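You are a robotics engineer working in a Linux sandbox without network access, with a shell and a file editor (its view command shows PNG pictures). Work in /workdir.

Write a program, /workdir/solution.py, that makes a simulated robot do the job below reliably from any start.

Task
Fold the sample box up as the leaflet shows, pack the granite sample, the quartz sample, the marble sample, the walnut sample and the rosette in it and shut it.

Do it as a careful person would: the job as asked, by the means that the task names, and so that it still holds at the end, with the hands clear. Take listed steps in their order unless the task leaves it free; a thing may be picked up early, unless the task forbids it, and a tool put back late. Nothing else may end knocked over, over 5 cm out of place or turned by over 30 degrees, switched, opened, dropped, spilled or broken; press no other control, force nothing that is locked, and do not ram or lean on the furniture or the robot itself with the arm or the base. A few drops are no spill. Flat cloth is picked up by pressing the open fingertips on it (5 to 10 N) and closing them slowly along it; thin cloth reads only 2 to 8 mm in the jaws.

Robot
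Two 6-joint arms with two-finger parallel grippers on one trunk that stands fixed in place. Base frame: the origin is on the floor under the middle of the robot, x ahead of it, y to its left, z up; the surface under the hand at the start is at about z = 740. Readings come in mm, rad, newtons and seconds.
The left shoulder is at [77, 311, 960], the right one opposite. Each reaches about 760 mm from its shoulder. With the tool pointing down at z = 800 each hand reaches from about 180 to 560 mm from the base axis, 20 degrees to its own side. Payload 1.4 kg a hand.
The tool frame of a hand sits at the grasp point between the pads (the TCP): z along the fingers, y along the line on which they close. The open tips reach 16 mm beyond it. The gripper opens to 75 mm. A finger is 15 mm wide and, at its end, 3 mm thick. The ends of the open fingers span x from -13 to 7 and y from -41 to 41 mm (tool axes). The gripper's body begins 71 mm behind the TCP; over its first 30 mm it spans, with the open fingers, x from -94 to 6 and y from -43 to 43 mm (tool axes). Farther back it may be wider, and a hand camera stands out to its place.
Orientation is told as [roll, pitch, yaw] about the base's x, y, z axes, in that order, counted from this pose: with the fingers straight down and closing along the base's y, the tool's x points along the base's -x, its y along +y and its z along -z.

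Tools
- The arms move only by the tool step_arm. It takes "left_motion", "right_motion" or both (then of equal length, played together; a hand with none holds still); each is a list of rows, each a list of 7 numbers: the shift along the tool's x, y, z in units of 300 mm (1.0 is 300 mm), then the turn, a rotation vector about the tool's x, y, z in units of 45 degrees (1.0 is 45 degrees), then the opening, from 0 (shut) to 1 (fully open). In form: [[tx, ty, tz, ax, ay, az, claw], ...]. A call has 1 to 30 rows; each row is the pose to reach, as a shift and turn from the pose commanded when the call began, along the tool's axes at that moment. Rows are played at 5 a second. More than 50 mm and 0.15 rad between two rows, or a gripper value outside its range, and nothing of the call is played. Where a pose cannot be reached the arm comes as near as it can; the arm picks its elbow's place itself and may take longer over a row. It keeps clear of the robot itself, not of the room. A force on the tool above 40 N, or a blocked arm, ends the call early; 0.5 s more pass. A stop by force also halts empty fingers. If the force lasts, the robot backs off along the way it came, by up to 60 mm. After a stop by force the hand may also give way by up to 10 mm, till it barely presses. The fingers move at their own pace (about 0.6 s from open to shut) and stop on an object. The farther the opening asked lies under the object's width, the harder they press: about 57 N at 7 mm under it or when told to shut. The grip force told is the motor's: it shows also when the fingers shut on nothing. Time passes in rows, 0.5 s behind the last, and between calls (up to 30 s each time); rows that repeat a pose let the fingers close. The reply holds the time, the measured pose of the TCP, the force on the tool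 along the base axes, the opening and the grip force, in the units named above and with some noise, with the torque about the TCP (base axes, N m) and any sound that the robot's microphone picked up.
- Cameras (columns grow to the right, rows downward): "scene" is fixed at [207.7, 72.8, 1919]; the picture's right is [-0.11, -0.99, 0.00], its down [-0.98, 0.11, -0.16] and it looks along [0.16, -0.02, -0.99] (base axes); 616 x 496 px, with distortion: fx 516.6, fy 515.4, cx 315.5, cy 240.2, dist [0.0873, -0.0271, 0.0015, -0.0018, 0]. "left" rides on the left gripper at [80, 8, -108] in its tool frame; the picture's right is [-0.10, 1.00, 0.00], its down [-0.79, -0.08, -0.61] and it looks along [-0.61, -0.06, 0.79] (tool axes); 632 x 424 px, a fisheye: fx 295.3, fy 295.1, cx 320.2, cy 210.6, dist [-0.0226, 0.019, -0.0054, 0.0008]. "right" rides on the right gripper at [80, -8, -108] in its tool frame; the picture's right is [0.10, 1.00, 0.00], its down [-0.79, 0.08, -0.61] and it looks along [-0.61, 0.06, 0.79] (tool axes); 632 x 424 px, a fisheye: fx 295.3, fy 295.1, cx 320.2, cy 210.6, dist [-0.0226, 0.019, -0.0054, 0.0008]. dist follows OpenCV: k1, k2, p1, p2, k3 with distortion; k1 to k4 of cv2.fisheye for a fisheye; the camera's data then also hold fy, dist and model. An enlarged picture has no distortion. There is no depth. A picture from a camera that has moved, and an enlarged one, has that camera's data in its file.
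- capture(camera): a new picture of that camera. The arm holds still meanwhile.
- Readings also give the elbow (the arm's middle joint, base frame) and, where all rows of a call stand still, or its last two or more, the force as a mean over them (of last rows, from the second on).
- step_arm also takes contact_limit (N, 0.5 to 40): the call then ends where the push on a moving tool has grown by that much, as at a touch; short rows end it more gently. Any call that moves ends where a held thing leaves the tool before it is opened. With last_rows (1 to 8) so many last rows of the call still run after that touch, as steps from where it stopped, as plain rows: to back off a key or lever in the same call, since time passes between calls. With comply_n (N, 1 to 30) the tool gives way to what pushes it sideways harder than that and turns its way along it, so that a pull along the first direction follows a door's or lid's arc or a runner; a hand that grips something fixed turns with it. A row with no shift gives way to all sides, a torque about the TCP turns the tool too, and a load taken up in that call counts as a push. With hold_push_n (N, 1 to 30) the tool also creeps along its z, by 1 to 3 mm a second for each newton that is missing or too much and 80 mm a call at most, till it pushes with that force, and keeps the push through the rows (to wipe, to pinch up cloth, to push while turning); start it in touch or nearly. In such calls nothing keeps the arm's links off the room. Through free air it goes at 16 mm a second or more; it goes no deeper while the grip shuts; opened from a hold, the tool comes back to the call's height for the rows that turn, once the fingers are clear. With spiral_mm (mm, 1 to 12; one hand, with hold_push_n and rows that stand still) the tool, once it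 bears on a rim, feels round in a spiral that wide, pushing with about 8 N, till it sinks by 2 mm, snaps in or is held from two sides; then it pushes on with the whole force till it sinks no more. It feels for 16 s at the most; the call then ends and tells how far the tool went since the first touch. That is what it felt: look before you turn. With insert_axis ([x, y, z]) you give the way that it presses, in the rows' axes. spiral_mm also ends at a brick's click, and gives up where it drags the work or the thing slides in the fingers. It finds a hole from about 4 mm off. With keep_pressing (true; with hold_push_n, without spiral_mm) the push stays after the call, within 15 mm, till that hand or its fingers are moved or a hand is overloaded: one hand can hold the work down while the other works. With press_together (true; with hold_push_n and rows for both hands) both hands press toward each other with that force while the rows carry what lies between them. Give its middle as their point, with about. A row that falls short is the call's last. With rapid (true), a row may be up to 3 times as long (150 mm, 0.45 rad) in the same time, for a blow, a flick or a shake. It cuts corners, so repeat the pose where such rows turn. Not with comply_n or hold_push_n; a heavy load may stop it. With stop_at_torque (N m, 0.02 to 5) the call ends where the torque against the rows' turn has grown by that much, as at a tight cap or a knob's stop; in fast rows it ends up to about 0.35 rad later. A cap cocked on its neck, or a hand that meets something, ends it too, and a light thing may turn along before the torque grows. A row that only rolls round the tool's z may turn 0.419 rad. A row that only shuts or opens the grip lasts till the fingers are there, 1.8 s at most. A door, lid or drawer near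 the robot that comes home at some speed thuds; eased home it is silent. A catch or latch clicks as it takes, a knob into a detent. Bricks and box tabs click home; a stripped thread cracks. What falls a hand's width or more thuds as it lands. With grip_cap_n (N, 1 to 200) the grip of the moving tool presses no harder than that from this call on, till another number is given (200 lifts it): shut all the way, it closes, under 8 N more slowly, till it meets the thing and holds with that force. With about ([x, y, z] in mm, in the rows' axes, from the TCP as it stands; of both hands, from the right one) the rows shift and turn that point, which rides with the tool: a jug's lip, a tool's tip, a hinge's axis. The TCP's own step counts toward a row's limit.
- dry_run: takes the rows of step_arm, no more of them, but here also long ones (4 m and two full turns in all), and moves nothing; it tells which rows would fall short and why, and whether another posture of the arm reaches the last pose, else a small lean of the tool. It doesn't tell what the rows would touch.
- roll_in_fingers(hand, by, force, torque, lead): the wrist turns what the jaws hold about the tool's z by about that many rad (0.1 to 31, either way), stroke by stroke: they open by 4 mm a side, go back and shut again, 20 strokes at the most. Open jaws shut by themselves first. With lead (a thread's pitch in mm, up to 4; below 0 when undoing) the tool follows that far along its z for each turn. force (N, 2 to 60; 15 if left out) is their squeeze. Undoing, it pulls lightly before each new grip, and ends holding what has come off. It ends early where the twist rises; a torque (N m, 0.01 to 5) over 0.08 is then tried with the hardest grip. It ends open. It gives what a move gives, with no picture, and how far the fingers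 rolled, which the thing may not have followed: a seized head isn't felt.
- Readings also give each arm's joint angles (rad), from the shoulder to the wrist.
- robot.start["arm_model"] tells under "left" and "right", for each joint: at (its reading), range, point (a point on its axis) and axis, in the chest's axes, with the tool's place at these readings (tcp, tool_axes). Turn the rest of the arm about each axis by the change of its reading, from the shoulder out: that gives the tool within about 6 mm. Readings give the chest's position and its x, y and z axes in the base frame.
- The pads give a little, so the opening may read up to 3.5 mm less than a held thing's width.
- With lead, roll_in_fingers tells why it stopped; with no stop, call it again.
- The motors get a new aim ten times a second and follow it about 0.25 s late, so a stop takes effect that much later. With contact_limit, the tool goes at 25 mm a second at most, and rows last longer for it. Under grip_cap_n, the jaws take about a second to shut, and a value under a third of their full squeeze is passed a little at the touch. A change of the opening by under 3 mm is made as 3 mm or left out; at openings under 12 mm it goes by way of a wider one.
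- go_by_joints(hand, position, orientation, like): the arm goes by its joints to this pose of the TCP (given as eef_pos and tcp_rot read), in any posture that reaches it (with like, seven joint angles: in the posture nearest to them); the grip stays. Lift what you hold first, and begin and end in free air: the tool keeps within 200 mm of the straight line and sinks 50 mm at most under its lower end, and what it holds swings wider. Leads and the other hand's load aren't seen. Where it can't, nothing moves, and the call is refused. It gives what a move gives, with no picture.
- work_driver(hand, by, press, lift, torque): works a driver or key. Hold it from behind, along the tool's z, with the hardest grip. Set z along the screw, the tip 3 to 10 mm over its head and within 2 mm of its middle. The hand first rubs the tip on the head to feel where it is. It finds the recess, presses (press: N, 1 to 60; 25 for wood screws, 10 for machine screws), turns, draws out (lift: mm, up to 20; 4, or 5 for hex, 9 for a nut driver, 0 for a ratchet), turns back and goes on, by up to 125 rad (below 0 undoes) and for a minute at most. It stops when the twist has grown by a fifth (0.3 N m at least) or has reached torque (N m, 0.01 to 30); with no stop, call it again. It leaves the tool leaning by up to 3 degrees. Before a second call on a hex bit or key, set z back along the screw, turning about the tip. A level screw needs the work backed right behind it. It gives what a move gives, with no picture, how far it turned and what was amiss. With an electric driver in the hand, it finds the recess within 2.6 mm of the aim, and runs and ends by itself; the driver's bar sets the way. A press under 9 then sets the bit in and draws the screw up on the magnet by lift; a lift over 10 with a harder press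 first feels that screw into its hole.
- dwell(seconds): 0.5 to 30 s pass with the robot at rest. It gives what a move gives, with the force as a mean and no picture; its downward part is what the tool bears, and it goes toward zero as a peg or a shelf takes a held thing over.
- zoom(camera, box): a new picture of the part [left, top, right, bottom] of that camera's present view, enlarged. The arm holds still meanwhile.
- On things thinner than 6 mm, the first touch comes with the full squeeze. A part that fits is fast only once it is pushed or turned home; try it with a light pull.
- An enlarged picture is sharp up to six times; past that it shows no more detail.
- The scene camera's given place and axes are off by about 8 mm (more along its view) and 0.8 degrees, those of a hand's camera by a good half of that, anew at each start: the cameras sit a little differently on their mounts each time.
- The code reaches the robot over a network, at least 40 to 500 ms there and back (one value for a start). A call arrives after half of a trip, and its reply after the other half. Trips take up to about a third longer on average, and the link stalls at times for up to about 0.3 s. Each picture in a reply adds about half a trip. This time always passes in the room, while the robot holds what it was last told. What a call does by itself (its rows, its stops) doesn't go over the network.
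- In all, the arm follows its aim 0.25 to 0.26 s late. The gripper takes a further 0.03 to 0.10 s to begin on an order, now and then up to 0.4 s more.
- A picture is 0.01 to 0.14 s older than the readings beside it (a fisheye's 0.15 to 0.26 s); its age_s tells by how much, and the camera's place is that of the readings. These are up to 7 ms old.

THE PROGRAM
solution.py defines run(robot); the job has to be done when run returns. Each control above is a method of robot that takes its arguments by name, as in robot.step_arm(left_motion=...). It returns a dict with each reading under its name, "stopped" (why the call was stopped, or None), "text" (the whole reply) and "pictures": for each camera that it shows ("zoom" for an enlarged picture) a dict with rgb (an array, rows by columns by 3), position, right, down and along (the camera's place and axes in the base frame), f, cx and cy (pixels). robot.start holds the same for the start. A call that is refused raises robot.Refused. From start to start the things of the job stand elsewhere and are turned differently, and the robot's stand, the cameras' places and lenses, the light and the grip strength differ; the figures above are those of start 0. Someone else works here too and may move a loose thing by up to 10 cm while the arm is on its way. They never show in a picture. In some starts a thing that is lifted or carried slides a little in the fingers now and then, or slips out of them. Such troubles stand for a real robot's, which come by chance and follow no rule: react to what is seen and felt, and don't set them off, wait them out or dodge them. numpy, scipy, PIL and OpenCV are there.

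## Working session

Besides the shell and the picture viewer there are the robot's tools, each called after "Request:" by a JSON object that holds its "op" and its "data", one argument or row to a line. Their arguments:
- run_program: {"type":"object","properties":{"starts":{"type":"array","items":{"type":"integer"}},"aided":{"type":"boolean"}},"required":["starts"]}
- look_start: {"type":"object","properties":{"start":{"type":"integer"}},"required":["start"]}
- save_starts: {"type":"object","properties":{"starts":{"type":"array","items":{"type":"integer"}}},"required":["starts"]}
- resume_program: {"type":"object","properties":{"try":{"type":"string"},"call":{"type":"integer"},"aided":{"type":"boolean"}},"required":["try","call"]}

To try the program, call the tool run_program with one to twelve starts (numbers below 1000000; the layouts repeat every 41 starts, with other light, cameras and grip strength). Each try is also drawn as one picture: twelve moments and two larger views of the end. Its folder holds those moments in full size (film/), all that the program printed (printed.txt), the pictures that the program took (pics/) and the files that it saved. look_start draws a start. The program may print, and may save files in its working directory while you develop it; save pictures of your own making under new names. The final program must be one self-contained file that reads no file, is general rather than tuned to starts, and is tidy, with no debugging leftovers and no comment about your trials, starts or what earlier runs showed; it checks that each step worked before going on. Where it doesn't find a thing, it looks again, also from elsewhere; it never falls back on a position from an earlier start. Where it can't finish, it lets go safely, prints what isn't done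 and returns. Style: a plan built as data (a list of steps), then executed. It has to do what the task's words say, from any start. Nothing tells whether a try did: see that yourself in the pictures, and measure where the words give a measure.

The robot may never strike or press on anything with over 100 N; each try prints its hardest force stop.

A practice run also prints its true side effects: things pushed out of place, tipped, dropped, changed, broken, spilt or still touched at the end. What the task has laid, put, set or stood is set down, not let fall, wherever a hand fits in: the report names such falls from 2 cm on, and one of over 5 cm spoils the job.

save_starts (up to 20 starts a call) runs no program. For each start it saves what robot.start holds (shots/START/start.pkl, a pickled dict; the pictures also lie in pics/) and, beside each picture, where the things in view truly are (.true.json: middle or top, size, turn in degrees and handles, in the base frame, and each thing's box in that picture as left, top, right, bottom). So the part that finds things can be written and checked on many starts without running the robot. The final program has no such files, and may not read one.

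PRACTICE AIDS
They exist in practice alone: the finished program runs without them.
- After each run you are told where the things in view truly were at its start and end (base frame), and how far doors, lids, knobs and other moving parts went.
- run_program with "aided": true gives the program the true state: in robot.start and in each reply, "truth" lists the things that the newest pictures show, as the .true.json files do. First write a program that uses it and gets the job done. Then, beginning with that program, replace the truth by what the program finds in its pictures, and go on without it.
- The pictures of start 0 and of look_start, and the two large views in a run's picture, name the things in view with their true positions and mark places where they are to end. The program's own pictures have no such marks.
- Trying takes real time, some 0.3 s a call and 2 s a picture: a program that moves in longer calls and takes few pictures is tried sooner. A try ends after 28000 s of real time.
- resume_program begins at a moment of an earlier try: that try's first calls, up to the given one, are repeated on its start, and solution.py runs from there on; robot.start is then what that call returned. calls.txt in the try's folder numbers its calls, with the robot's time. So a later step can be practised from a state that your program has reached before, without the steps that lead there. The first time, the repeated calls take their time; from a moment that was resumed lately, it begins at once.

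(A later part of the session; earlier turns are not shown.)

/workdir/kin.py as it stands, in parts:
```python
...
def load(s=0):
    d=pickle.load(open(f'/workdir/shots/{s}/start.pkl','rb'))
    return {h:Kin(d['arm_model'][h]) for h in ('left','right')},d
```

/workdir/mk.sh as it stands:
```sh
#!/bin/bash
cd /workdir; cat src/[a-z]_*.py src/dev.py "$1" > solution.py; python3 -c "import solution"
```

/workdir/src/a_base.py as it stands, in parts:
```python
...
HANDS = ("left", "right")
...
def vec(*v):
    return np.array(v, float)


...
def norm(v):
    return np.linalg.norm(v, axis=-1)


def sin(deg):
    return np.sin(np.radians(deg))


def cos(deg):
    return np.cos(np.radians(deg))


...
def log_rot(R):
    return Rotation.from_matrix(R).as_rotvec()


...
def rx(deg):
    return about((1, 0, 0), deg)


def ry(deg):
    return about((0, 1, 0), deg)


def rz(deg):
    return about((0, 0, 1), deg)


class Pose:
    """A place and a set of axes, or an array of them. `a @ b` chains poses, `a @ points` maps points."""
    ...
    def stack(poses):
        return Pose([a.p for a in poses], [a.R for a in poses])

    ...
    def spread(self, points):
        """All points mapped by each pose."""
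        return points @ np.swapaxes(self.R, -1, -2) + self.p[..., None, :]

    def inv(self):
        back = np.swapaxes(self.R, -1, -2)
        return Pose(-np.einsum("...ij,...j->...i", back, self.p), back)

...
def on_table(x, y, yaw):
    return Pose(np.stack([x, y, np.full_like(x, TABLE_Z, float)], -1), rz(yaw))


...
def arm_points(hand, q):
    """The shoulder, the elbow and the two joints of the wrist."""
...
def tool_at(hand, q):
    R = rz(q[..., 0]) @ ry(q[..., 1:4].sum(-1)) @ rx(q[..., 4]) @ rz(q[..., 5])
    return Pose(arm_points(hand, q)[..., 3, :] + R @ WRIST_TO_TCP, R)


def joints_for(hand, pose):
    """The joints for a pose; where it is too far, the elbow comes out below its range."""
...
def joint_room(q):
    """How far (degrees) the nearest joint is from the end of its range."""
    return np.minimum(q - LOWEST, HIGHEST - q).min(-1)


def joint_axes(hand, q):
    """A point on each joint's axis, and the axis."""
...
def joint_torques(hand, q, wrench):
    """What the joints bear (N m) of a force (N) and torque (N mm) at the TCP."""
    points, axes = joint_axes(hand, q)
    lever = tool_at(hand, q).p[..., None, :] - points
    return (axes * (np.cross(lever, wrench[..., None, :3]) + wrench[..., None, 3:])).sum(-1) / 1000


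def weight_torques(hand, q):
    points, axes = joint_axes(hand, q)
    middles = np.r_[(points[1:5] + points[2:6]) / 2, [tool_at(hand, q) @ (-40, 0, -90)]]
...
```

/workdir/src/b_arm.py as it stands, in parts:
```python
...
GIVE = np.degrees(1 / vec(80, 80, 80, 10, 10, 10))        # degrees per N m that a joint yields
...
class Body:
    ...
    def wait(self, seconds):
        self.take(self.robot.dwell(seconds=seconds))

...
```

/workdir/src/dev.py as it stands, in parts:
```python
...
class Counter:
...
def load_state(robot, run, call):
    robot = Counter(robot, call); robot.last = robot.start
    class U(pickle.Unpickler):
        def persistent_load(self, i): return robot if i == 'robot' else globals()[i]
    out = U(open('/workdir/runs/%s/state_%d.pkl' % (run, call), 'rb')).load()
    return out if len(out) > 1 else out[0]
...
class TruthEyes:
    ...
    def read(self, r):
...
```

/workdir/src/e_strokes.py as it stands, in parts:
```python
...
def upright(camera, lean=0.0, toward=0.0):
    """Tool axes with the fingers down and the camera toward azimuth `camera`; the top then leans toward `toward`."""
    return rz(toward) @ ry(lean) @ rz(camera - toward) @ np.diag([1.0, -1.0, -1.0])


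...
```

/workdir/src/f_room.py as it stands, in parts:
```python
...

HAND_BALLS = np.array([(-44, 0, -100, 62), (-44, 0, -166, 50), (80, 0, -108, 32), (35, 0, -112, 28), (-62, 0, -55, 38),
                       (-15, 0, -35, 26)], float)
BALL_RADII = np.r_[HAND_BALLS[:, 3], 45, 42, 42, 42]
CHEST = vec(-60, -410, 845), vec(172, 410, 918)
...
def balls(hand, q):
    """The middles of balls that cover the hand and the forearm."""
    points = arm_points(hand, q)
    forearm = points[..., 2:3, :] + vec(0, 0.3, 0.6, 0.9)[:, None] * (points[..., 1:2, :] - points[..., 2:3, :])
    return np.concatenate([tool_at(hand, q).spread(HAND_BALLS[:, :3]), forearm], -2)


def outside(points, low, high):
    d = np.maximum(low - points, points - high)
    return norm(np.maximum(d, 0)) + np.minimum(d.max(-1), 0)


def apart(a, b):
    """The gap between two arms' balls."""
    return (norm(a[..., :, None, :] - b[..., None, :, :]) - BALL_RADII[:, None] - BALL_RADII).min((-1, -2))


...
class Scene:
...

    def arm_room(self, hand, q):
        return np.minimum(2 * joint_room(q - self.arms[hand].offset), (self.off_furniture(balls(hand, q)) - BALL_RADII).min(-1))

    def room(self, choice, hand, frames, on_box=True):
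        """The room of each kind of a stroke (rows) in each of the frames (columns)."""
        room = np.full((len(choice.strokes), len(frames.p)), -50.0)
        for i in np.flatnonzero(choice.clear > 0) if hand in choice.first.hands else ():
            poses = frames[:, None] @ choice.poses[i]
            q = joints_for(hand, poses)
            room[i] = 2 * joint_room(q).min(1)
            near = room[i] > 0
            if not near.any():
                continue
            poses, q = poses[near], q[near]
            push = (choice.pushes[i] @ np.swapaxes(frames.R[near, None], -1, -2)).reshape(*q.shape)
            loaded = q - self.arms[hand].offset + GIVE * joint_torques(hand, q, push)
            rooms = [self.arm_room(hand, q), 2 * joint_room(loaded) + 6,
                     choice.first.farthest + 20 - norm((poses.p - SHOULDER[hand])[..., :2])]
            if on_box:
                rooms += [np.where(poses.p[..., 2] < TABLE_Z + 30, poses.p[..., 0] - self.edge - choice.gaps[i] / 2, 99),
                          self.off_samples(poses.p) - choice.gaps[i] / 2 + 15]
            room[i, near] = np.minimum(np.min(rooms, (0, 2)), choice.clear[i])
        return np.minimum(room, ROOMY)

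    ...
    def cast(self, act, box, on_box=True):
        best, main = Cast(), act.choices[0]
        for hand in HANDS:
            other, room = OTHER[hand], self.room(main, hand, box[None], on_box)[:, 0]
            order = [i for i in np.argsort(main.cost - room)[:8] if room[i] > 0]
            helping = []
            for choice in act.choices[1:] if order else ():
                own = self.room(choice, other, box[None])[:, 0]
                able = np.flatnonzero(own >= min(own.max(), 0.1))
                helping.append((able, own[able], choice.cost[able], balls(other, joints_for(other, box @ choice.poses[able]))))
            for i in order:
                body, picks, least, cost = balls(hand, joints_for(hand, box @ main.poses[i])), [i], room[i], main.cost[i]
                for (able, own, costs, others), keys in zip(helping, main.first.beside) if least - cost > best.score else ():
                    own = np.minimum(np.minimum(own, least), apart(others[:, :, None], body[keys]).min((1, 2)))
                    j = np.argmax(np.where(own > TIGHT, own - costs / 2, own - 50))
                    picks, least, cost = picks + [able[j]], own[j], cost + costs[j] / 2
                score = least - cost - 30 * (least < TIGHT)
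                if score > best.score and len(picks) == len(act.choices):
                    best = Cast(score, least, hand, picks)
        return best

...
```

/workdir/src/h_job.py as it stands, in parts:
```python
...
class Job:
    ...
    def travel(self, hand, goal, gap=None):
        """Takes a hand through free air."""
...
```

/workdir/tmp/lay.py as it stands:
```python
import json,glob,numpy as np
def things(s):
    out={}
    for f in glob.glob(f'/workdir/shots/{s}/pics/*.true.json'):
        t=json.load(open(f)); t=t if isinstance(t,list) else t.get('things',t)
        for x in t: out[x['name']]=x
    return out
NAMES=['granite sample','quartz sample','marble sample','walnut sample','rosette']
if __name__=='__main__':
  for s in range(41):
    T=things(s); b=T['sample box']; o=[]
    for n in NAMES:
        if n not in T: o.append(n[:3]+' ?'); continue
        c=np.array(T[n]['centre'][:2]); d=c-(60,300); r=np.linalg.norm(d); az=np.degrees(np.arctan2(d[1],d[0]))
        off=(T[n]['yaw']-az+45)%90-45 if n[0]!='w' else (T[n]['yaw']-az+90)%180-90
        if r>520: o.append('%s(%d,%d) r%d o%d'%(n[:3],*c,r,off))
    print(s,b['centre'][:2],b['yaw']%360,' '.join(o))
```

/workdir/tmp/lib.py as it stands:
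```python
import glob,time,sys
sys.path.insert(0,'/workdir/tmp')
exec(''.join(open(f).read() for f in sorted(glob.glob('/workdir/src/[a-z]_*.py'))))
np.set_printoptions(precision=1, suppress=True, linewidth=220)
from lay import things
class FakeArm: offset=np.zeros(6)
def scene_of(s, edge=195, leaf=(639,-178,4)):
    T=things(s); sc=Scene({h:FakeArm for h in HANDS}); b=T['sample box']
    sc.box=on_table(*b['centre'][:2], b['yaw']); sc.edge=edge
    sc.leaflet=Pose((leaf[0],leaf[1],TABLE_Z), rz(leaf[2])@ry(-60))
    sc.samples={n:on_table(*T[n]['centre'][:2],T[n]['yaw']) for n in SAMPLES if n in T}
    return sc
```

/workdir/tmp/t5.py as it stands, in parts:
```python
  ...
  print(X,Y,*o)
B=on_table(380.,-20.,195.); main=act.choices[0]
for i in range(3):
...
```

View /workdir/tmp/a.png

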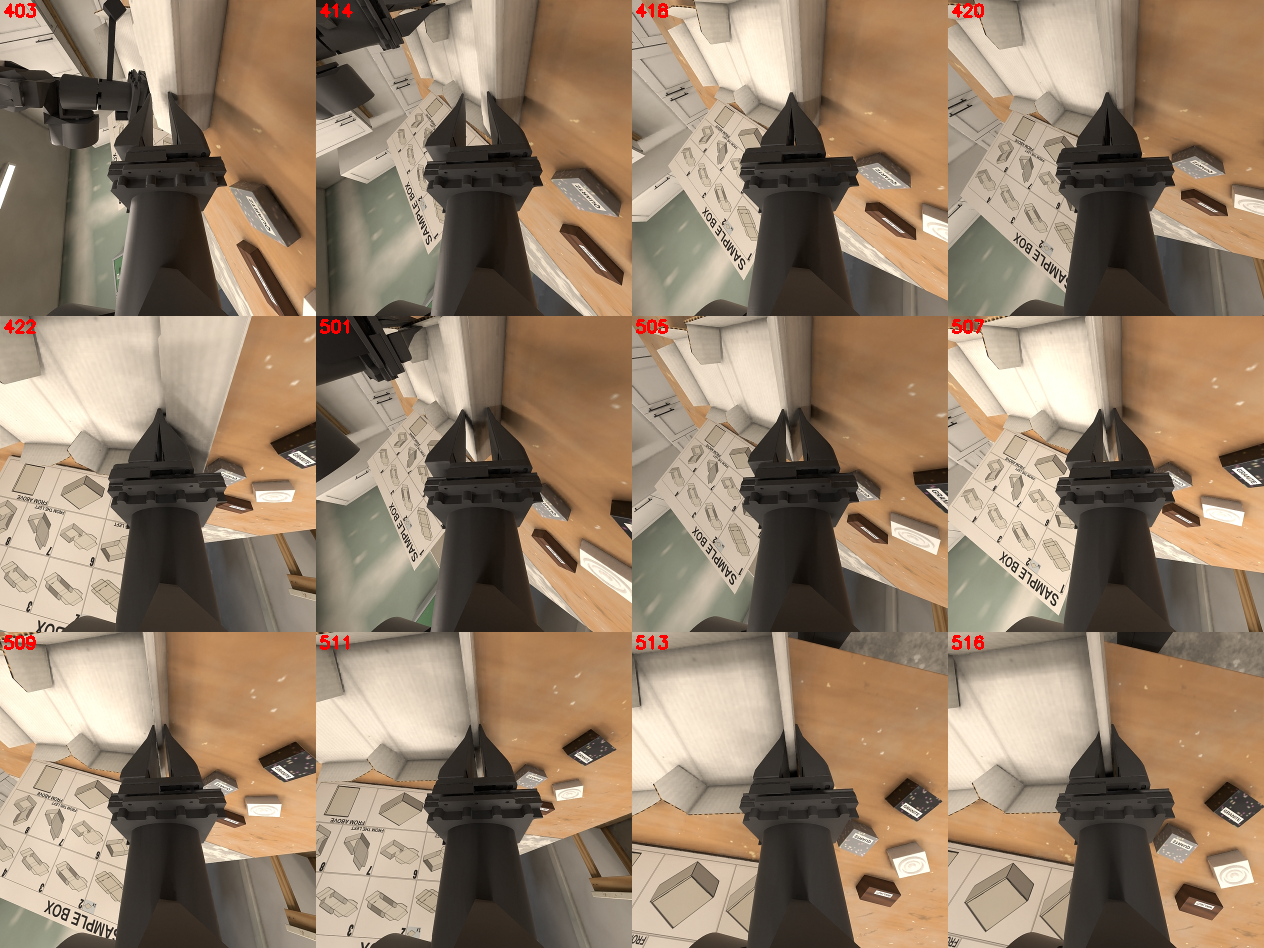

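```bash
cd /workdir
cat > exp/e31.py <<'E'
import re
def run(robot):
    job = load_state(robot, '054_start39', 43)
    rng = np.random.default_rng(0); out = []
    arms = job.arms
    def rand(h, c):
        for _ in range(200):
            P = Pose(c, upright(rng.uniform(0, 360), rng.uniform(0, 55), rng.uniform(0, 360)))
            if joint_room(joints_for(h, P)) > 8: return P
    n = 0
    while len(out) < 260 and n < 3000:
        n += 1
        c = vec(rng.uniform(330, 420), rng.uniform(-80, 80), 900); a = rng.uniform(-75, 75); d = vec(sin(a), cos(a), rng.uniform(-.15, .15))
        L, R = rand('left', c + d * 60), rand('right', c - d * 60)
        if L is None or R is None: continue
        gaps = rng.choice([0, 40, 75], 2)
        ds = np.arange(200, -20, -3.)
        P = {'left': Pose(c + ds[:, None] * d, np.tile(L.R, (len(ds), 1, 1))), 'right': Pose(c - ds[:, None] * d, np.tile(R.R, (len(ds), 1, 1)))}
        q = {h: joints_for(h, P[h]) for h in HANDS}
        ap = apart(balls('left', q['left']), balls('right', q['right']))
        k = np.flatnonzero(ap < 75)
        if not len(k) or k[0] == 0: continue
        ks = np.arange(k[0], min(k[0] + 28, len(ds)))
        if min((np.minimum(2 * joint_room(q[h][ks]), (outside(balls(h, q[h][ks]), *CHEST) - BALL_RADII).min(-1))).min() for h in HANDS) < 8: continue
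        m = {}
        for h, g in zip(HANDS, gaps):
            D = arms[h].aim.inv() @ P[h][ks]
            m[h + '_motion'] = [[*(p / 300), *(log_rot(r) / (np.pi / 4)), g / 75] for p, r in zip(D.p, D.R)]
        try: r = robot.dry_run(**m)
        except robot.Refused as e: print('refused', e); continue
        if len(out) < 3: print(r['text'][:900])
        out.append(dict(text=r['text'], q={h: q[h][ks] for h in HANDS}, gaps=gaps, ap=ap[ks]))
    pickle.dump(out, open('dry.pkl', 'wb'))
E
./mk.sh exp/e31.py
```

```text
(no output)
```

Request:
{"op": "resume_program", "data": {
  "try": "054_start39",
  "call": 43,
  "aided": true
}}

```text
start 39: the program ran to its end; ended at 85 s after 260 calls; force stops 0; side effects: none; picture: runs/055_start39/film.png
truly, at the start (base frame, mm): sample box middle [420.0, -113.0, 741.0], turned -165.0 degrees; granite sample middle [377.0, 186.0, 750.0], turned 70.0 degrees; sample box inside top [420.0, -114.0, 743.0], turned -165.0 degrees; quartz sample middle [477.0, 130.0, 750.0], turned -102.0 degrees; marble sample middle [259.0, 308.0, 750.0], turned 135.0 degrees; walnut sample middle [607.0, 226.0, 749.0], turned -94.0 degrees; rosette middle [506.0, 245.0, 750.0], turned -142.0 degrees; sample box right front ear middle [275.0, -39.0, 741.0], turned to -0.0 degrees (shut 90.0, open 0.0); sample box inner wall middle [378.0, 47.0, 741.0], turned to -0.0 degrees (shut 90.0, open 0.0); sample box right side middle [301.0, -143.0, 741.0], turned to 0.0 degrees (shut 90.0, open 0.0); sample box front wall middle [393.0, -9.0, 741.0], turned to -0.0 degrees (shut 90.0, open 0.0); sample box wall top middle [386.0, 19.0, 741.0], turned to -0.0 degrees (shut 90.0, open 0.0); sample box left front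 ear middle [511.0, 22.0, 741.0], turned to -0.0 degrees (shut 90.0, open 0.0); sample box right back ear middle [328.0, -246.0, 741.0], turned to 0.0 degrees (shut 90.0, open 0.0); sample box back wall middle [447.0, -216.0, 741.0], turned to -0.0 degrees (shut 90.0, open 0.0); sample box left side middle [538.0, -82.0, 741.0], turned to 0.0 degrees (shut 90.0, open 0.0)
truly, at the end (base frame, mm): sample box middle [420.0, -113.0, 741.0], turned -165.0 degrees; granite sample middle [377.0, 186.0, 750.0], turned 70.0 degrees; sample box inside top [420.0, -114.0, 743.0], turned -165.0 degrees; quartz sample middle [477.0, 130.0, 750.0], turned -102.0 degrees; marble sample middle [259.0, 308.0, 750.0], turned 135.0 degrees; walnut sample middle [607.0, 226.0, 749.0], turned -94.0 degrees; rosette middle [506.0, 245.0, 750.0], turned -142.0 degrees; sample box right lid wing middle [365.0, -346.0, 741.0], turned to 0.0 degrees (shut 90.0, open 0.0); sample box right back ear middle [328.0, -246.0, 741.0], turned to 0.0 degrees (shut 90.0, open 0.0); sample box lid flap middle [497.0, -409.0, 741.0], turned to 0.0 degrees (shut 90.0, open 0.0); sample box lid middle [472.0, -315.0, 741.0], turned to 0.0 degrees (shut 90.0, open 0.0); sample box back wall middle [447.0, -216.0, 741.0], turned to -0.0 degrees (shut 90.0, open 0.0); sample box right side middle [301.0, -143.0, 741.0], turned to 0.0 degrees (shut 90.0, open 0.0)
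truly, parts that move: sample box right front ear turns from 90 (shut) to 0 (open) degrees: -0 at the start, -0 to -0 on the way, -0 at the end; sample box inner wall turns from 90 (shut) to 0 (open) degrees: -0 at the start, -0 to -0 on the way, -0 at the end; sample box right side turns from 90 (shut) to 0 (open) degrees: 0 at the start, 0 to 0 on the way, 0 at the end; sample box front wall turns from 90 (shut) to 0 (open) degrees: -0 at the start, -0 to -0 on the way, -0 at the end; sample box wall top turns from 90 (shut) to 0 (open) degrees: -0 at the start, -0 to -0 on the way, -0 at the end; sample box left front ear turns from 90 (shut) to 0 (open) degrees: -0 at the start, -0 to -0 on the way, -0 at the end; sample box right back ear turns from 90 (shut) to 0 (open) degrees: 0 at the start, 0 to 0 on the way, 0 at the end; sample box back wall turns from 90 (shut) to 0 (open) degrees: -0 at the start, -0 to -0 on the way, -0 at the end
every row is in reach
every row is in reach
every row is in reach
```

```bash
cd /workdir; python3 - <<'E'
import pickle,collections,re
D=pickle.load(open('runs/055_start39/dry.pkl','rb'))
print(len(D), collections.Counter(re.sub(r'[\d.]+','N',d['text'])[:110] for d in D).most_common(5))
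for d in [d for d in D if 'every' not in d['text']][:3]: print(d['text'][:400], d['ap'][[0,-1]])
E
```

```text
260 [('every row is in reach', 241), ('right hand would fall short: row N (row N: the arm would meet the other arm; short by N mm and N rad; another ', 10), ('left hand would fall short: row N (row N: the arm would meet the other arm; short by N mm and N rad; another p', 9)]
left hand would fall short: row 23 (row 23: the arm would meet the other arm; short by 3.0 mm and 0.0 rad; another posture of the arm reaches the last pose) [ 72.64538797 -36.49172505]
left hand would fall short: row 14 (row 14: the arm would meet the other arm; short by 4.0 mm and 0.0 rad; another posture of the arm reaches the last pose) [ 73.42173949 -80.32301653]
left hand would fall short: row 13 (row 13: the arm would meet the other arm; short by 3.0 mm and 0.0 rad; another posture of the arm reaches the last pose) [ 70.65423883 -62.67578282]
```

```bash
cd /workdir && cat > tmp/t6.py <<'E'
exec(open('/workdir/tmp/lib.py').read())
import pickle,re
D=pickle.load(open('runs/055_start39/dry.pkl','rb'))
for d in D:
    m=re.search(r'row (\d+)',d['text'])
    if not m: continue
    k=int(m.group(1))-1; a,b=(balls(h,d['q'][h][k]) for h in HANDS)
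    G=norm(a[:,None]-b[None])-BALL_RADII[:,None]-BALL_RADII
    print(d['text'][:5],k,len(d['ap']),'%.0f'%d['ap'][k],np.unravel_index(G.argmin(),G.shape), 'wrists %.0f'%norm(arm_points('left',d['q']['left'][k])[:,None]-arm_points('right',d['q']['right'][k])).min())
print(np.percentile([d['ap'].min() for d in D if 'every' in d['text']],(0,10,50,90)))
E
python3 tmp/t6.py | sed 's/np.int64//g'; sed -n '338,356p' runs/054_start39/calls.txt | cut -c1-200; ls runs/054_start39 | grep -v look_ | tr '\n' ' '
```

```text
left  22 28 -7 ((0), (0)) wrists 142
left  13 28 -3 ((0), (0)) wrists 128
left  12 28 3 ((0), (0)) wrists 140
right 25 28 -37 ((3), (0)) wrists 143
right 11 28 9 ((0), (4)) wrists 138
left  22 28 -48 ((4), (4)) wrists 135
right 26 28 -43 ((3), (2)) wrists 133
right 14 28 -13 ((0), (0)) wrists 141
left  19 28 -34 ((0), (0)) wrists 133
right 20 28 -34 ((4), (4)) wrists 138
left  20 28 -32 ((4), (0)) wrists 140
right 21 28 -36 ((4), (0)) wrists 129
left  15 28 -17 ((4), (0)) wrists 126
right 15 28 -11 ((0), (0)) wrists 126
left  8 28 24 ((2), (0)) wrists 243
left  10 28 17 ((0), (0)) wrists 142
right 23 28 -51 ((0), (0)) wrists 122
right 8 28 27 ((0), (0)) wrists 145
right 15 28 -11 ((0), (2)) wrists 173
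[-92.2 -84.6 -60.4 -29.1]
338 780.7 s capture
339 782.8 s step_arm
340 785.5 s step_arm
341 785.6 s capture
342 791.2 s step_arm
343 795.8 s dwell
344 798.4 s step_arm
345 800.0 s step_arm
346 800.1 s capture
347 803.4 s step_arm
348 804.6 s dwell
349 805.8 s step_arm
350 807.3 s step_arm
351 807.4 s capture
352 809.7 s step_arm
353 812.2 s step_arm
354 812.3 s capture
355 815.3 s step_arm
356 815.4 s zoom
calls.txt film film.png pics printed.txt solution.py state_109.pkl state_117.pkl state_133.pkl state_139.pkl state_155.pkl state_161.pkl state_177.pkl state_183.pkl state_199.pkl state_205.pkl state_221.pkl state_238.pkl state_250.pkl state_268.pkl state_290.pkl state_335.pkl state_346.pkl state_43.pkl state_522.pkl state_66.pkl state_72.pkl 
```

```bash
cd /workdir && cat > tmp/t6.py <<'E'
exec(open('/workdir/tmp/lib.py').read())
import pickle,re
D=pickle.load(open('runs/055_start39/dry.pkl','rb'))
def pts(h,q,ext):
    p=arm_points(h,q); T=tool_at(h,q); p=np.r_[p[1:],[T@(-44,0,-166+ext)]]
    return np.concatenate([np.linspace(a,b,8) for a,b in zip(p,p[1:])])
for ext in (0,30,60,95):
    hit,free=[],[]
    for d in D:
        m=re.search(r'row (\d+)',d['text']); n=len(d['ap'])
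        f=lambda k: norm(pts('left',d['q']['left'][k],ext)[:,None]-pts('right',d['q']['right'][k],ext)).min()
        if m: hit.append(f(int(m.group(1))-1))
        else: free.append(f(n-1))
    print(ext,np.sort(hit).astype(int),np.sort(free)[:25].astype(int))
import pickle
for n in (341,354,441):
    d=pickle.load(open('runs/054_start39/look_%03d.pkl'%n,'rb')); q={h:d['tools'][h][3] for h in HANDS}
    print(n,norm(pts('left',q['left'],0)[:,None]-pts('right',q['right'],0)).min(),apart(balls('left',q['left']),balls('right',q['right'])),arm_points('left',q['left'])[3],arm_points('right',q['right'])[3])
E
python3 tmp/t6.py
```

```text
0 [121 125 125 128 128 132 132 134 136 136 137 138 139 140 141 141 142 156 228] [13 15 16 16 17 21 22 24 25 27 28 28 30 31 32 32 34 35 36 37 37 38 39 40 42]
30 [ 99 109 109 113 113 116 119 120 125 126 127 129 130 133 137 138 141 156 228] [13 14 16 16 16 17 22 24 25 27 28 28 29 30 30 31 32 32 33 33 33 33 34 34 36]
60 [ 77  85  91  93  95 106 107 112 113 114 116 118 123 126 128 138 141 156 228] [13 15 16 16 16 17 22 24 25 26 27 27 28 28 30 30 30 30 32 32 32 32 32 32 33]
95 [ 53  57  71  71  75  82  88 101 103 105 107 112 121 122 123 138 141 156 217] [13 15 16 16 16 17 20 22 23 24 24 25 26 26 27 27 27 27 27 28 28 28 28 28 28]
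341 333.98892086000683 189.4024347229357 [238.3 111.3 987. ] [ 480.3 -147.5  923. ]
354 301.0758651410723 117.26274576863136 [327.8 183.3 955. ] [ 423.3 -101.2  928.4]
441 291.42581131615924 102.89512945834275 [349.3 238.3 989.9] [369.9 -46.2 929.2]
```

```bash
cd /workdir && cat > exp/e31.py <<'E'
def run(robot):
    job = load_state(robot, '054_start39', 43)
    rng = np.random.default_rng(0); out = []
    arms = job.arms
    def rand(h, c):
        for _ in range(300):
            P = Pose(c, upright(rng.uniform(0, 360), rng.uniform(0, 55), rng.uniform(0, 360)))
            if job.scene.arm_room(h, joints_for(h, P)) > 16: return P
    for i in range(16):
        c = vec(rng.uniform(350, 400), rng.uniform(-100, -20), 880)
        job.travel('right', rand('right', c), rng.choice([0, 0, 44, 75])); job.body.wait(0.5)
        qr = arms['right'].q.copy(); br = balls('right', qr); got = 0
        for n in range(600):
            if got >= 22: break
            a = rng.uniform(-80, 80); d = vec(sin(a), cos(a), rng.uniform(-.1, .4))
            L = rand('left', c + d * 130)
            if L is None: continue
            gap = rng.choice([0, 40, 75]); ds = np.arange(420, -20, -5.)
            P = Pose(c + ds[:, None] * d, np.tile(L.R, (len(ds), 1, 1))); q = joints_for('left', P)
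            ap = apart(balls('left', q), br); k = np.flatnonzero(ap < 70)
            if not len(k) or k[0] == 0: continue
            ks = np.arange(k[0], min(k[0] + 28, len(ds)))
            if job.scene.arm_room('left', q[ks]).min() < 8: continue
            D = arms['left'].aim.inv() @ P[ks]
            r = robot.dry_run(left_motion=[[*(p / 300), *(log_rot(r) / (np.pi / 4)), gap / 75] for p, r in zip(D.p, D.R)])
            out.append(dict(text=r['text'], q=q[ks], qr=qr, gaps=(gap, arms['right'].width), ap=ap[ks])); got += 1
    pickle.dump(out, open('dry.pkl', 'wb'))
E
./mk.sh exp/e31.py
```

```text
(no output)
```

Request:
{"op": "resume_program", "data": {
  "try": "054_start39",
  "call": 43,
  "aided": true
}}

```text
start 39: the program ran to its end; ended at 160 s after 384 calls; force stops 0; side effects: none; picture: runs/056_start39/film.png
truly, at the start (base frame, mm): sample box middle [420.0, -113.0, 741.0], turned -165.0 degrees; granite sample middle [377.0, 186.0, 750.0], turned 70.0 degrees; sample box inside top [420.0, -114.0, 743.0], turned -165.0 degrees; quartz sample middle [477.0, 130.0, 750.0], turned -102.0 degrees; marble sample middle [259.0, 308.0, 750.0], turned 135.0 degrees; walnut sample middle [607.0, 226.0, 749.0], turned -94.0 degrees; rosette middle [506.0, 245.0, 750.0], turned -142.0 degrees; sample box right front ear middle [275.0, -39.0, 741.0], turned to -0.0 degrees (shut 90.0, open 0.0); sample box inner wall middle [378.0, 47.0, 741.0], turned to -0.0 degrees (shut 90.0, open 0.0); sample box right side middle [301.0, -143.0, 741.0], turned to 0.0 degrees (shut 90.0, open 0.0); sample box front wall middle [393.0, -9.0, 741.0], turned to -0.0 degrees (shut 90.0, open 0.0); sample box wall top middle [386.0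, 19.0, 741.0], turned to -0.0 degrees (shut 90.0, open 0.0); sample box left front ear middle [511.0, 22.0, 741.0], turned to -0.0 degrees (shut 90.0, open 0.0); sample box right back ear middle [328.0, -246.0, 741.0], turned to 0.0 degrees (shut 90.0, open 0.0); sample box back wall middle [447.0, -216.0, 741.0], turned to -0.0 degrees (shut 90.0, open 0.0); sample box left side middle [538.0, -82.0, 741.0], turned to 0.0 degrees (shut 90.0, open 0.0)
truly, at the end (base frame, mm): sample box middle [420.0, -113.0, 741.0], turned -165.0 degrees; granite sample middle [377.0, 186.0, 750.0], turned 70.0 degrees; sample box inside top [420.0, -114.0, 743.0], turned -165.0 degrees; quartz sample middle [477.0, 130.0, 750.0], turned -102.0 degrees; marble sample middle [259.0, 308.0, 750.0], turned 135.0 degrees; walnut sample middle [607.0, 226.0, 749.0], turned -94.0 degrees; rosette middle [506.0, 245.0, 750.0], turned -142.0 degrees; sample box front wall middle [393.0, -9.0, 741.0], turned to -0.0 degrees (shut 90.0, open 0.0); sample box right side middle [301.0, -143.0, 741.0], turned to 0.0 degrees (shut 90.0, open 0.0); sample box wall top middle [386.0, 19.0, 741.0], turned to -0.0 degrees (shut 90.0, open 0.0); sample box right front ear middle [275.0, -39.0, 741.0], turned to -0.0 degrees (shut 90.0, open 0.0); sample box inner wall middle [378.0, 47.0, 741.0], turned to -0.0 degrees (shut 90.0, open 0.0); sample box back wall middle [447.0, -216.0, 741.0], turned to -0.0 degrees (shut 90.0, open 0.0); sample box left side middle [538.0, -82.0, 741.0], turned to 0.0 degrees (shut 90.0, open 0.0); sample box right back ear middle [328.0, -246.0, 741.0], turned to 0.0 degrees (shut 90.0, open 0.0); sample box left front ear middle [511.0, 22.0, 741.0], turned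 to -0.0 degrees (shut 90.0, open 0.0)
truly, parts that move: sample box right front ear turns from 90 (shut) to 0 (open) degrees: -0 at the start, -0 to -0 on the way, -0 at the end; sample box inner wall turns from 90 (shut) to 0 (open) degrees: -0 at the start, -0 to -0 on the way, -0 at the end; sample box right side turns from 90 (shut) to 0 (open) degrees: 0 at the start, 0 to 0 on the way, 0 at the end; sample box front wall turns from 90 (shut) to 0 (open) degrees: -0 at the start, -0 to -0 on the way, -0 at the end; sample box wall top turns from 90 (shut) to 0 (open) degrees: -0 at the start, -0 to -0 on the way, -0 at the end; sample box left front ear turns from 90 (shut) to 0 (open) degrees: -0 at the start, -0 to -0 on the way, -0 at the end; sample box right back ear turns from 90 (shut) to 0 (open) degrees: 0 at the start, 0 to 0 on the way, 0 at the end; sample box back wall turns from 90 (shut) to 0 (open) degrees: -0 at the start, -0 to -0 on the way, -0 at the end
```

```bash
cd /workdir && cat > tmp/t6.py <<'E'
exec(open('/workdir/tmp/lib.py').read())
import pickle,re,collections
D=pickle.load(open('runs/056_start39/dry.pkl','rb'))
hit=[];free=[];C=collections.defaultdict(list)
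for d in D:
    m=re.search(r'row (\d+)',d['text'])
    if not m: free.append(d['ap'].min()); continue
    k=int(m.group(1))-1; a,b=balls('left',d['q'][k]),balls('right',d['qr'])
    G=norm(a[:,None]-b[None])-BALL_RADII[:,None]-BALL_RADII
    hit.append(d['ap'][k]); C[tuple(sorted(map(int,np.unravel_index(G.argmin(),G.shape))))].append(int(d['ap'][k]))
print(len(hit),np.percentile(hit,(0,10,50,90,97,100)),len(free),np.percentile(free,(0,10,50,90)))
for k in sorted(C): print(k,len(C[k]),np.percentile(C[k],(0,50,100)))
E
python3 tmp/t6.py
```

```text
207 [-71.1 -44.9  -0.9  47.2  68.1  70. ] 145 [-73.  -57.5 -29.9  -7.6]
(0, 0) 55 [-47. -10.  58.]
(0, 1) 29 [-13.  29.  69.]
(0, 2) 38 [-68.  -27.5  28. ]
(0, 3) 6 [-43. -27.  -8.]
(0, 4) 23 [-56. -30.  66.]
(0, 6) 8 [-4.  39.5 69. ]
(0, 8) 1 [68. 68. 68.]
(1, 1) 3 [22. 26. 27.]
(1, 2) 12 [-46.  18.  69.]
(1, 4) 9 [ 0. 65. 69.]
(1, 6) 1 [4. 4. 4.]
(1, 7) 2 [32. 50. 68.]
(2, 2) 3 [-46. -34. -33.]
(2, 3) 3 [-18.  -2.   0.]
(2, 4) 2 [-47.  -10.5  26. ]
(2, 6) 4 [-28.   22.5  46. ]
(4, 4) 3 [-71. -34. -32.]
(6, 6) 2 [25.  27.5 30. ]
(6, 7) 2 [-2.  9. 20.]
(6, 8) 1 [8. 8. 8.]
```

```bash
cd /workdir && cat > tmp/t6.py <<'E'
exec(open('/workdir/tmp/lib.py').read())
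import pickle,re,collections
D=pickle.load(open('runs/056_start39/dry.pkl','rb'))
QL=[];QR=[];Y=[]
for d in D:
    m=re.search(r'row (\d+)',d['text'])
    k=int(m.group(1))-1 if m else len(d['ap'])-1
    if m and 'other arm' not in d['text']: continue
    QL.append(d['q'][k]);QR.append(d['qr']);Y.append(0 if not m else 2 if k==0 else 1)
QL,QR,Y=map(np.array,(QL,QR,Y)); print(np.bincount(Y))
def model(x):
    out=[]
    for h,q in (('left',QL),('right',QR)):
        p=arm_points(h,q); T=tool_at(h,q)
        fa=p[:,2:3]+np.linspace(0,1,6)[:,None]*(p[:,1:2]-p[:,2:3])
        out.append(np.concatenate([T.spread(np.array([(x[0],0,x[1]),(x[2],0,x[3]),(x[4],0,x[5])])),p[:,3:4],(p[:,2:3]+p[:,3:4])/2,fa],1))
    r=np.r_[x[6:10],x[9]/2+x[10]/2,x[10],[x[11]]*5]
    G=norm(out[0][:,:,None]-out[1][:,None])-r[:,None]-r
    return G.min((1,2))
def res(x):
    g=model(x); return np.where(Y==1,g+3,np.where(Y==0,np.minimum(g,0),np.maximum(g,0)))
x=least_squares(res,[-44,-100,60,-108,-10,-20,55,20,15,70,70,60],loss='soft_l1',f_scale=3).x
print(x); r=res(x); print(np.percentile(r[Y==1],(0,5,25,50,75,95,100)),np.sort(r[Y==0])[:8],np.sort(r[Y==2])[-8:])
E
python3 tmp/t6.py
```

```text
[145 193   3]
[-38.2 -76.1 149.2 -33.1   2.6 -35.7  31.5  17.8   9.9  68.8  67.1  27.2]
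[-48.8 -18.9  -7.4   1.9   9.5  37.6  69.5] [-42.2 -40.7 -33.8 -28.4 -22.6 -20.3 -17.6 -16. ] [59.5 75.2 81.7]
```

```bash
cd /workdir && cat >> tmp/t6.py <<'E'
def frames(h,q):
    p=arm_points(h,q); T=tool_at(h,q); R4=rz(q[:,0])@ry(q[:,1:4].sum(-1)); R3=rz(q[:,0])@ry(q[:,1:3].sum(-1))
    return [T,Pose(p[:,3],R4@rx(q[:,4])),Pose(p[:,2],R4),Pose(p[:,2],R3)]
FL,FR=frames('left',QL),frames('right',QR)
owner=[0,0,0,0,1,2,3,3,3]
x0=np.array([(-44,0,-100,45),(70,0,-108,20),(-10,0,-20,15),(-60,0,-60,25),(0,0,0,55),(0,0,10,55),(0,0,0,50),(20,0,-70,40),(40,0,-150,40)],float)
def model(x):
    x=x.reshape(-1,4); a,b=(np.stack([F[o]@np.tile(c[:3],(len(Y),1)) for o,c in zip(owner,x)],1) for F in (FL,FR))
    return (norm(a[:,:,None]-b[:,None])-x[:,3:]-x[:,3]).min((1,2))
def res2(x): return np.r_[res(x),(x-x0.ravel())*0.03]
best=None; rng=np.random.default_rng(0)
for t in range(8):
    s=least_squares(res2,x0.ravel()+rng.normal(0,12*(t>0),x0.size),loss='soft_l1',f_scale=3,max_nfev=60)
    if best is None or s.cost<best.cost: best=s
print(best.x.reshape(-1,4)); r=res(best.x); print(np.percentile(r[Y==1],(0,5,25,50,75,95,100)),np.sort(r[Y==0])[:8])
print(collections.Counter(re.sub(r'[\d.]+','N',d['text'])[:170] for d in D))
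E
python3 tmp/t6.py | tail -12
```

```text
[-48.8 -18.9  -7.4   1.9   9.5  37.6  69.5] [-42.2 -40.7 -33.8 -28.4 -22.6 -20.3 -17.6 -16. ] [59.5 75.2 81.7]
[[ -86.5  -59.5  -70.7   13.9]
 [  90.7   -5.6 -135.2   12.4]
 [   4.3  -49.2  -41.7   16.6]
 [ -93.3   39.9  -63.2   12.6]
 [ -57.3   -3.1   -7.8   40.6]
 [   0.9   -0.3   15.9   50.3]
 [   1.6   -5.6  -13.    36.5]
 [  14.6    1.7  -92.3   34.8]
 [  10.1   26.6 -222.8   68.3]]
[-15.9  -9.9  -2.6   0.2   3.7  11.4  28.7] [-17.4 -14.2 -10.2  -7.8  -5.7  -4.9  -4.6  -3.8]
Counter({'every row is in reach': 145, 'left hand would fall short: row N, N, N, N, N, N, N, N, N, N, N, N, N, N, N, N, N, N, N, N, N (row N: the arm would meet the other arm; short by N mm and N rad; no clear ': 15, 'left hand would fall short: row N, N (row N: the arm would meet the other arm; short by N mm and N rad; no clear posture reaches the last pose from here; it does with the': 13, 'left hand would fall short: row N, N, N (row N: the arm would meet the other arm; short by N mm and N rad; no clear posture reaches the last pose from here; it does with ': 12, 'left hand would fall short: row N, N, N, N, N, N, N, N, N, N, N, N, N, N, N, N, N, N (row N: the arm would meet the other arm; short by N mm and N rad; no clear posture r': 10, 'left hand would fall short: row N, N, N, N, N, N, N, N, N, N, N, N, N, N (row N: the arm would meet the other arm; short by N mm and N rad; no clear posture reaches the l': 10, 'left hand would fall short: row N, N, N, N (row N: the arm would meet the other arm; short by N mm and N rad; no clear posture reaches the last pose from here; it does wi': 9, 'left hand would fall short: row N, N, N, N, N, N, N, N, N (row N: the arm would meet the other arm; short by N mm and N rad; no clear posture reaches the last pose from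 h': 9, 'left hand would fall short: row N, N, N, N, N (row N: the arm would meet the other arm; short by N mm and N rad; no clear posture reaches the last pose from here; it does': 9, 'left hand would fall short: row N, N, N, N, N, N, N, N, N, N, N, N, N, N, N, N, N, N, N, N (row N: the arm would meet the other arm; short by N mm and N rad; no clear pos': 9, 'left hand would fall short: row N (row N: the arm would meet the other arm; short by N mm and N rad; no clear posture reaches the last pose from here; it does with the to': 9, 'left hand would fall short: row N, N, N, N, N, N, N, N, N, N, N, N, N, N, N (row N: the arm would meet the other arm; short by N mm and N rad; no clear posture reaches th': 9, 'left hand would fall short: row N, N, N, N, N, N, N, N, N, N, N, N, N, N, N, N (row N: the arm would meet the other arm; short by N mm and N rad; no clear posture reaches': 9, 'left hand would fall short: row N, N, N, N, N, N, N, N, N, N, N, N, N, N, N, N, N, N, N (row N: the arm would meet the other arm; short by N mm and N rad; no clear postur': 8, 'left hand would fall short: row N, N, N, N, N, N, N (row N: the arm would meet the other arm; short by N mm and N rad; no clear posture reaches the last pose from here; i': 7, 'left hand would fall short: row N, N, N, N, N, N, N, N, N, N (row N: the arm would meet the other arm; short by N mm and N rad; no clear posture reaches the last pose fro': 7, 'left hand would fall short: row N, N, N, N, N, N, N, N (row N: the arm would meet the other arm; short by N mm and N rad; no clear posture reaches the last pose from here': 6, 'left hand would fall short: row N, N, N, N, N, N, N, N, N, N, N, N, N (row N: the arm would meet the other arm; short by N mm and N rad; no clear posture reaches the last': 6, "left hand would fall short: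 row N, N, N, N, N, N, N, N, N, N, N, N, N, N, N, N, N, N, N, N, N, N, N, N, N, N, N, N (row N: the arm would meet the robot's body; short by N": 6, 'left hand would fall short: row N, N, N, N, N, N (row N: the arm would meet the other arm; short by N mm and N rad; no clear posture reaches the last pose from here; it d': 6, 'left hand would fall short: row N, N, N, N, N, N, N, N, N, N, N, N (row N: the arm would meet the other arm; short by N mm and N rad; no clear posture reaches the last po': 6, 'left hand would fall short: row N, N, N, N, N, N, N, N, N, N, N, N, N, N, N, N, N, N, N, N, N, N (row N: the arm would meet the other arm; short by N mm and N rad; no cle': 4, 'left hand would fall short: row N, N, N, N, N, N, N, N, N, N, N (row N: the arm would meet the other arm; short by N mm and N rad; no clear posture reaches the last pose ': 4, 'left hand would fall short: row N, N, N, N, N, N, N, N, N, N, N, N, N, N, N, N, N (row N: the arm would meet the other arm; short by N mm and N rad; no clear posture reac': 4, 'left hand would fall short: row N, N, N, N, N, N, N, N, N, N, N, N, N, N, N, N, N, N, N, N, N, N, N, N (row N: the arm would meet the other arm; short by N mm and N rad; ': 3, 'left hand would fall short: row N, N, N, N, N, N, N, N, N, N, N, N, N, N, N, N, N, N, N, N, N, N, N, N, N, N (row N: the arm would meet the other arm; short by N mm and N': 3, 'left hand would fall short: row N, N, N, N, N, N, N, N, N, N, N, N, N, N, N, N, N, N, N, N, N, N, N, N, N, N, N, N (row N: the arm would meet the other arm; short by N mm': 3, 'left hand would fall short: row N, N, N, N, N, N, N, N, N, N, N, N, N, N, N, N, N, N, N, N, N, N, N, N, N (row N: the arm would meet the other arm; short by N mm and N ra': 2, "left hand would fall short: row N, N, N, N, N, N, N, N, N,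 N, N, N, N, N, N (row N: the arm would meet the robot's body; short by N mm and N rad; no clear posture reaches": 1, 'left hand would fall short: row N, N, N, N, N, N, N, N, N, N, N, N, N, N, N, N (row N: the arm would meet the other arm; short by N mm and N rad; another posture of the a': 1, 'left hand would fall short: row N, N, N, N, N, N, N, N, N, N, N, N, N, N, N, N, N, N, N, N, N, N, N, N, N, N, N, N (row N: joint N at its end (N is at the shoulder); shor': 1, 'left hand would fall short: row N, N, N, N, N, N, N, N, N, N, N, N, N, N, N, N, N, N (row N: the arm would meet the other arm; short by N mm and N rad; another posture of': 1, 'left hand would fall short: row N, N, N, N, N, N, N, N, N, N, N, N, N, N, N, N, N, N, N, N, N, N, N (row N: the arm would meet the other arm; short by N mm and N rad; no ': 1, 'left hand would fall short: row N, N, N, N, N, N, N, N, N, N, N, N, N, N, N, N, N, N, N, N, N, N, N, N, N, N, N (row N: the arm would meet the other arm; short by N mm an': 1, "left hand would fall short: row N, N, N, N, N, N, N, N, N, N, N, N, N, N, N, N, N (row N: the arm would meet the robot's body; short by N mm and N rad; no clear posture r": 1, "left hand would fall short: row N, N, N, N, N, N, N, N, N, N, N, N, N, N, N, N, N, N, N, N, N (row N: the arm would meet the robot's body; short by N mm and N rad; no cle": 1, 'left hand would fall short: row N, N, N, N, N, N (row N: joint N at its end (N is at the shoulder); short by N mm and N rad; no clear posture reaches the last pose from h': 1})
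```

```bash
cd /workdir && python3 - <<'E'
f=open('src/f_room.py').read()
i=f.index('HAND_BALLS ='); j=f.index('CHEST =')
f=f[:i]+'''HAND_BALLS = np.array([(-44, 0, -105, 48), (85, 0, -120, 26), (40, 0, -112, 26), (-15, 0, -35, 24), (-62, 0, -52, 32),
                       (-85, 52, -70, 22), (-85, -52, -70, 22), (-5, 48, -62, 22), (-5, -48, -62, 22)], float)
BALL_RADII = np.r_[HAND_BALLS[:, 3], 44, 46, 53, 40, 45, 68]
'''+f[j:]
i=f.index('    points = arm_points(hand, q)\n    forearm'); j=f.index('def outside')
f=f[:i]+'''    points, axes = joint_axes(hand, q)
    elbow, wrist, knuckle = (points[..., i, :] for i in (2, 3, 4))
    links = [knuckle - 56 * axes[..., 4, :], knuckle, wrist + (knuckle - wrist) / 6] + [wrist + k * (elbow - wrist) for k in (0.33, 0.6, 0.9)]
    return np.concatenate([tool_at(hand, q).spread(HAND_BALLS[:, :3]), np.stack(links, -2)], -2)


'''+f[j:]
f=f.replace('''    def arm_room(self, hand, q):''','''    def aims(self, hand, poses, pushes):
        """The joint angles that are commanded for the tool to exert these wrenches at these poses."""
        q = joints_for(hand, poses)
        return q - self.arms[hand].offset + GIVE * joint_torques(hand, q, pushes.reshape(q.shape))

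    def swept(self, choice, hand, box, picks):
        """The arm's balls at each key, both where it is and where it aims."""
        poses = box @ choice.poses[picks]
        return balls(hand, np.stack([joints_for(hand, poses), self.aims(hand, poses, choice.pushes[picks] @ box.R.T)], -2))

    def arm_room(self, hand, q):''')
f=f.replace('''            push = (choice.pushes[i] @ np.swapaxes(frames.R[near, None], -1, -2)).reshape(*q.shape)
            loaded = q - self.arms[hand].offset + GIVE * joint_torques(hand, q, push)
''','''            loaded = self.aims(hand, poses, choice.pushes[i] @ np.swapaxes(frames.R[near, None], -1, -2))
''')
f=f.replace("balls(other, joints_for(other, box @ choice.poses[able]))))","self.swept(choice, other, box, able)))")
f=f.replace("balls(hand, joints_for(hand, box @ main.poses[i])), [i]","self.swept(main, hand, box, i), [i]")
f=f.replace("apart(others[:, :, None], body[keys]).min((1, 2)))","apart(others[:, :, None], body[keys]).min((1, 2, 3)) - 4)")
open('src/f_room.py','w').write(f)
E
cat > tmp/t6.py <<'E'
exec(open('/workdir/tmp/lib.py').read())
import pickle,re
D=pickle.load(open('runs/056_start39/dry.pkl','rb')); H=[];F=[]
for d in D:
    m=re.search(r'row (\d+)',d['text']); k=int(m.group(1))-1 if m else len(d['ap'])-1
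    if m and ('other arm' not in d['text'] or k==0): continue
    (H if m else F).append(apart(balls('left',d['q'][k]),balls('right',d['qr'])))
print(np.percentile(H,(0,10,50,90,97,100)),np.percentile(F,(0,10,50)))
job=None
E
python3 tmp/t6.py; python3 - <<'E'
s=open('/workdir/tmp/t5.py').read(); open('/workdir/tmp/t5.py','w').write(s[:s.index('B=on_table(380.')])
E
time python3 tmp/t5.py
```

```text
[-59.9 -35.9 -18.5  -3.8   2.   18.2] [-64.5 -43.8 -27.2]
400 -60 150:--99 165:--99 180:--99 195:l17 210:l20 225:--99 240:--99 255:--99 270:--99 285:--99
350 -30 150:--99 165:l0 180:l0 195:l9 210:--99 225:--99 240:--99 255:--99 270:--99 285:--99
380 0 150:--99 165:l3 180:l17 195:l17 210:l10 225:--99 240:--99 255:--99 270:--99 285:--99
420 60 150:--99 165:--99 180:l-9 195:l-50 210:l-50 225:l-50 240:--99 255:--99 270:--99 285:--99
350 -100 150:--99 165:--99 180:l0 195:l17 210:--99 225:--99 240:--99 255:--99 270:--99 285:--99
real	0m3.173s
user	0m3.239s
sys	0m0.106s
```

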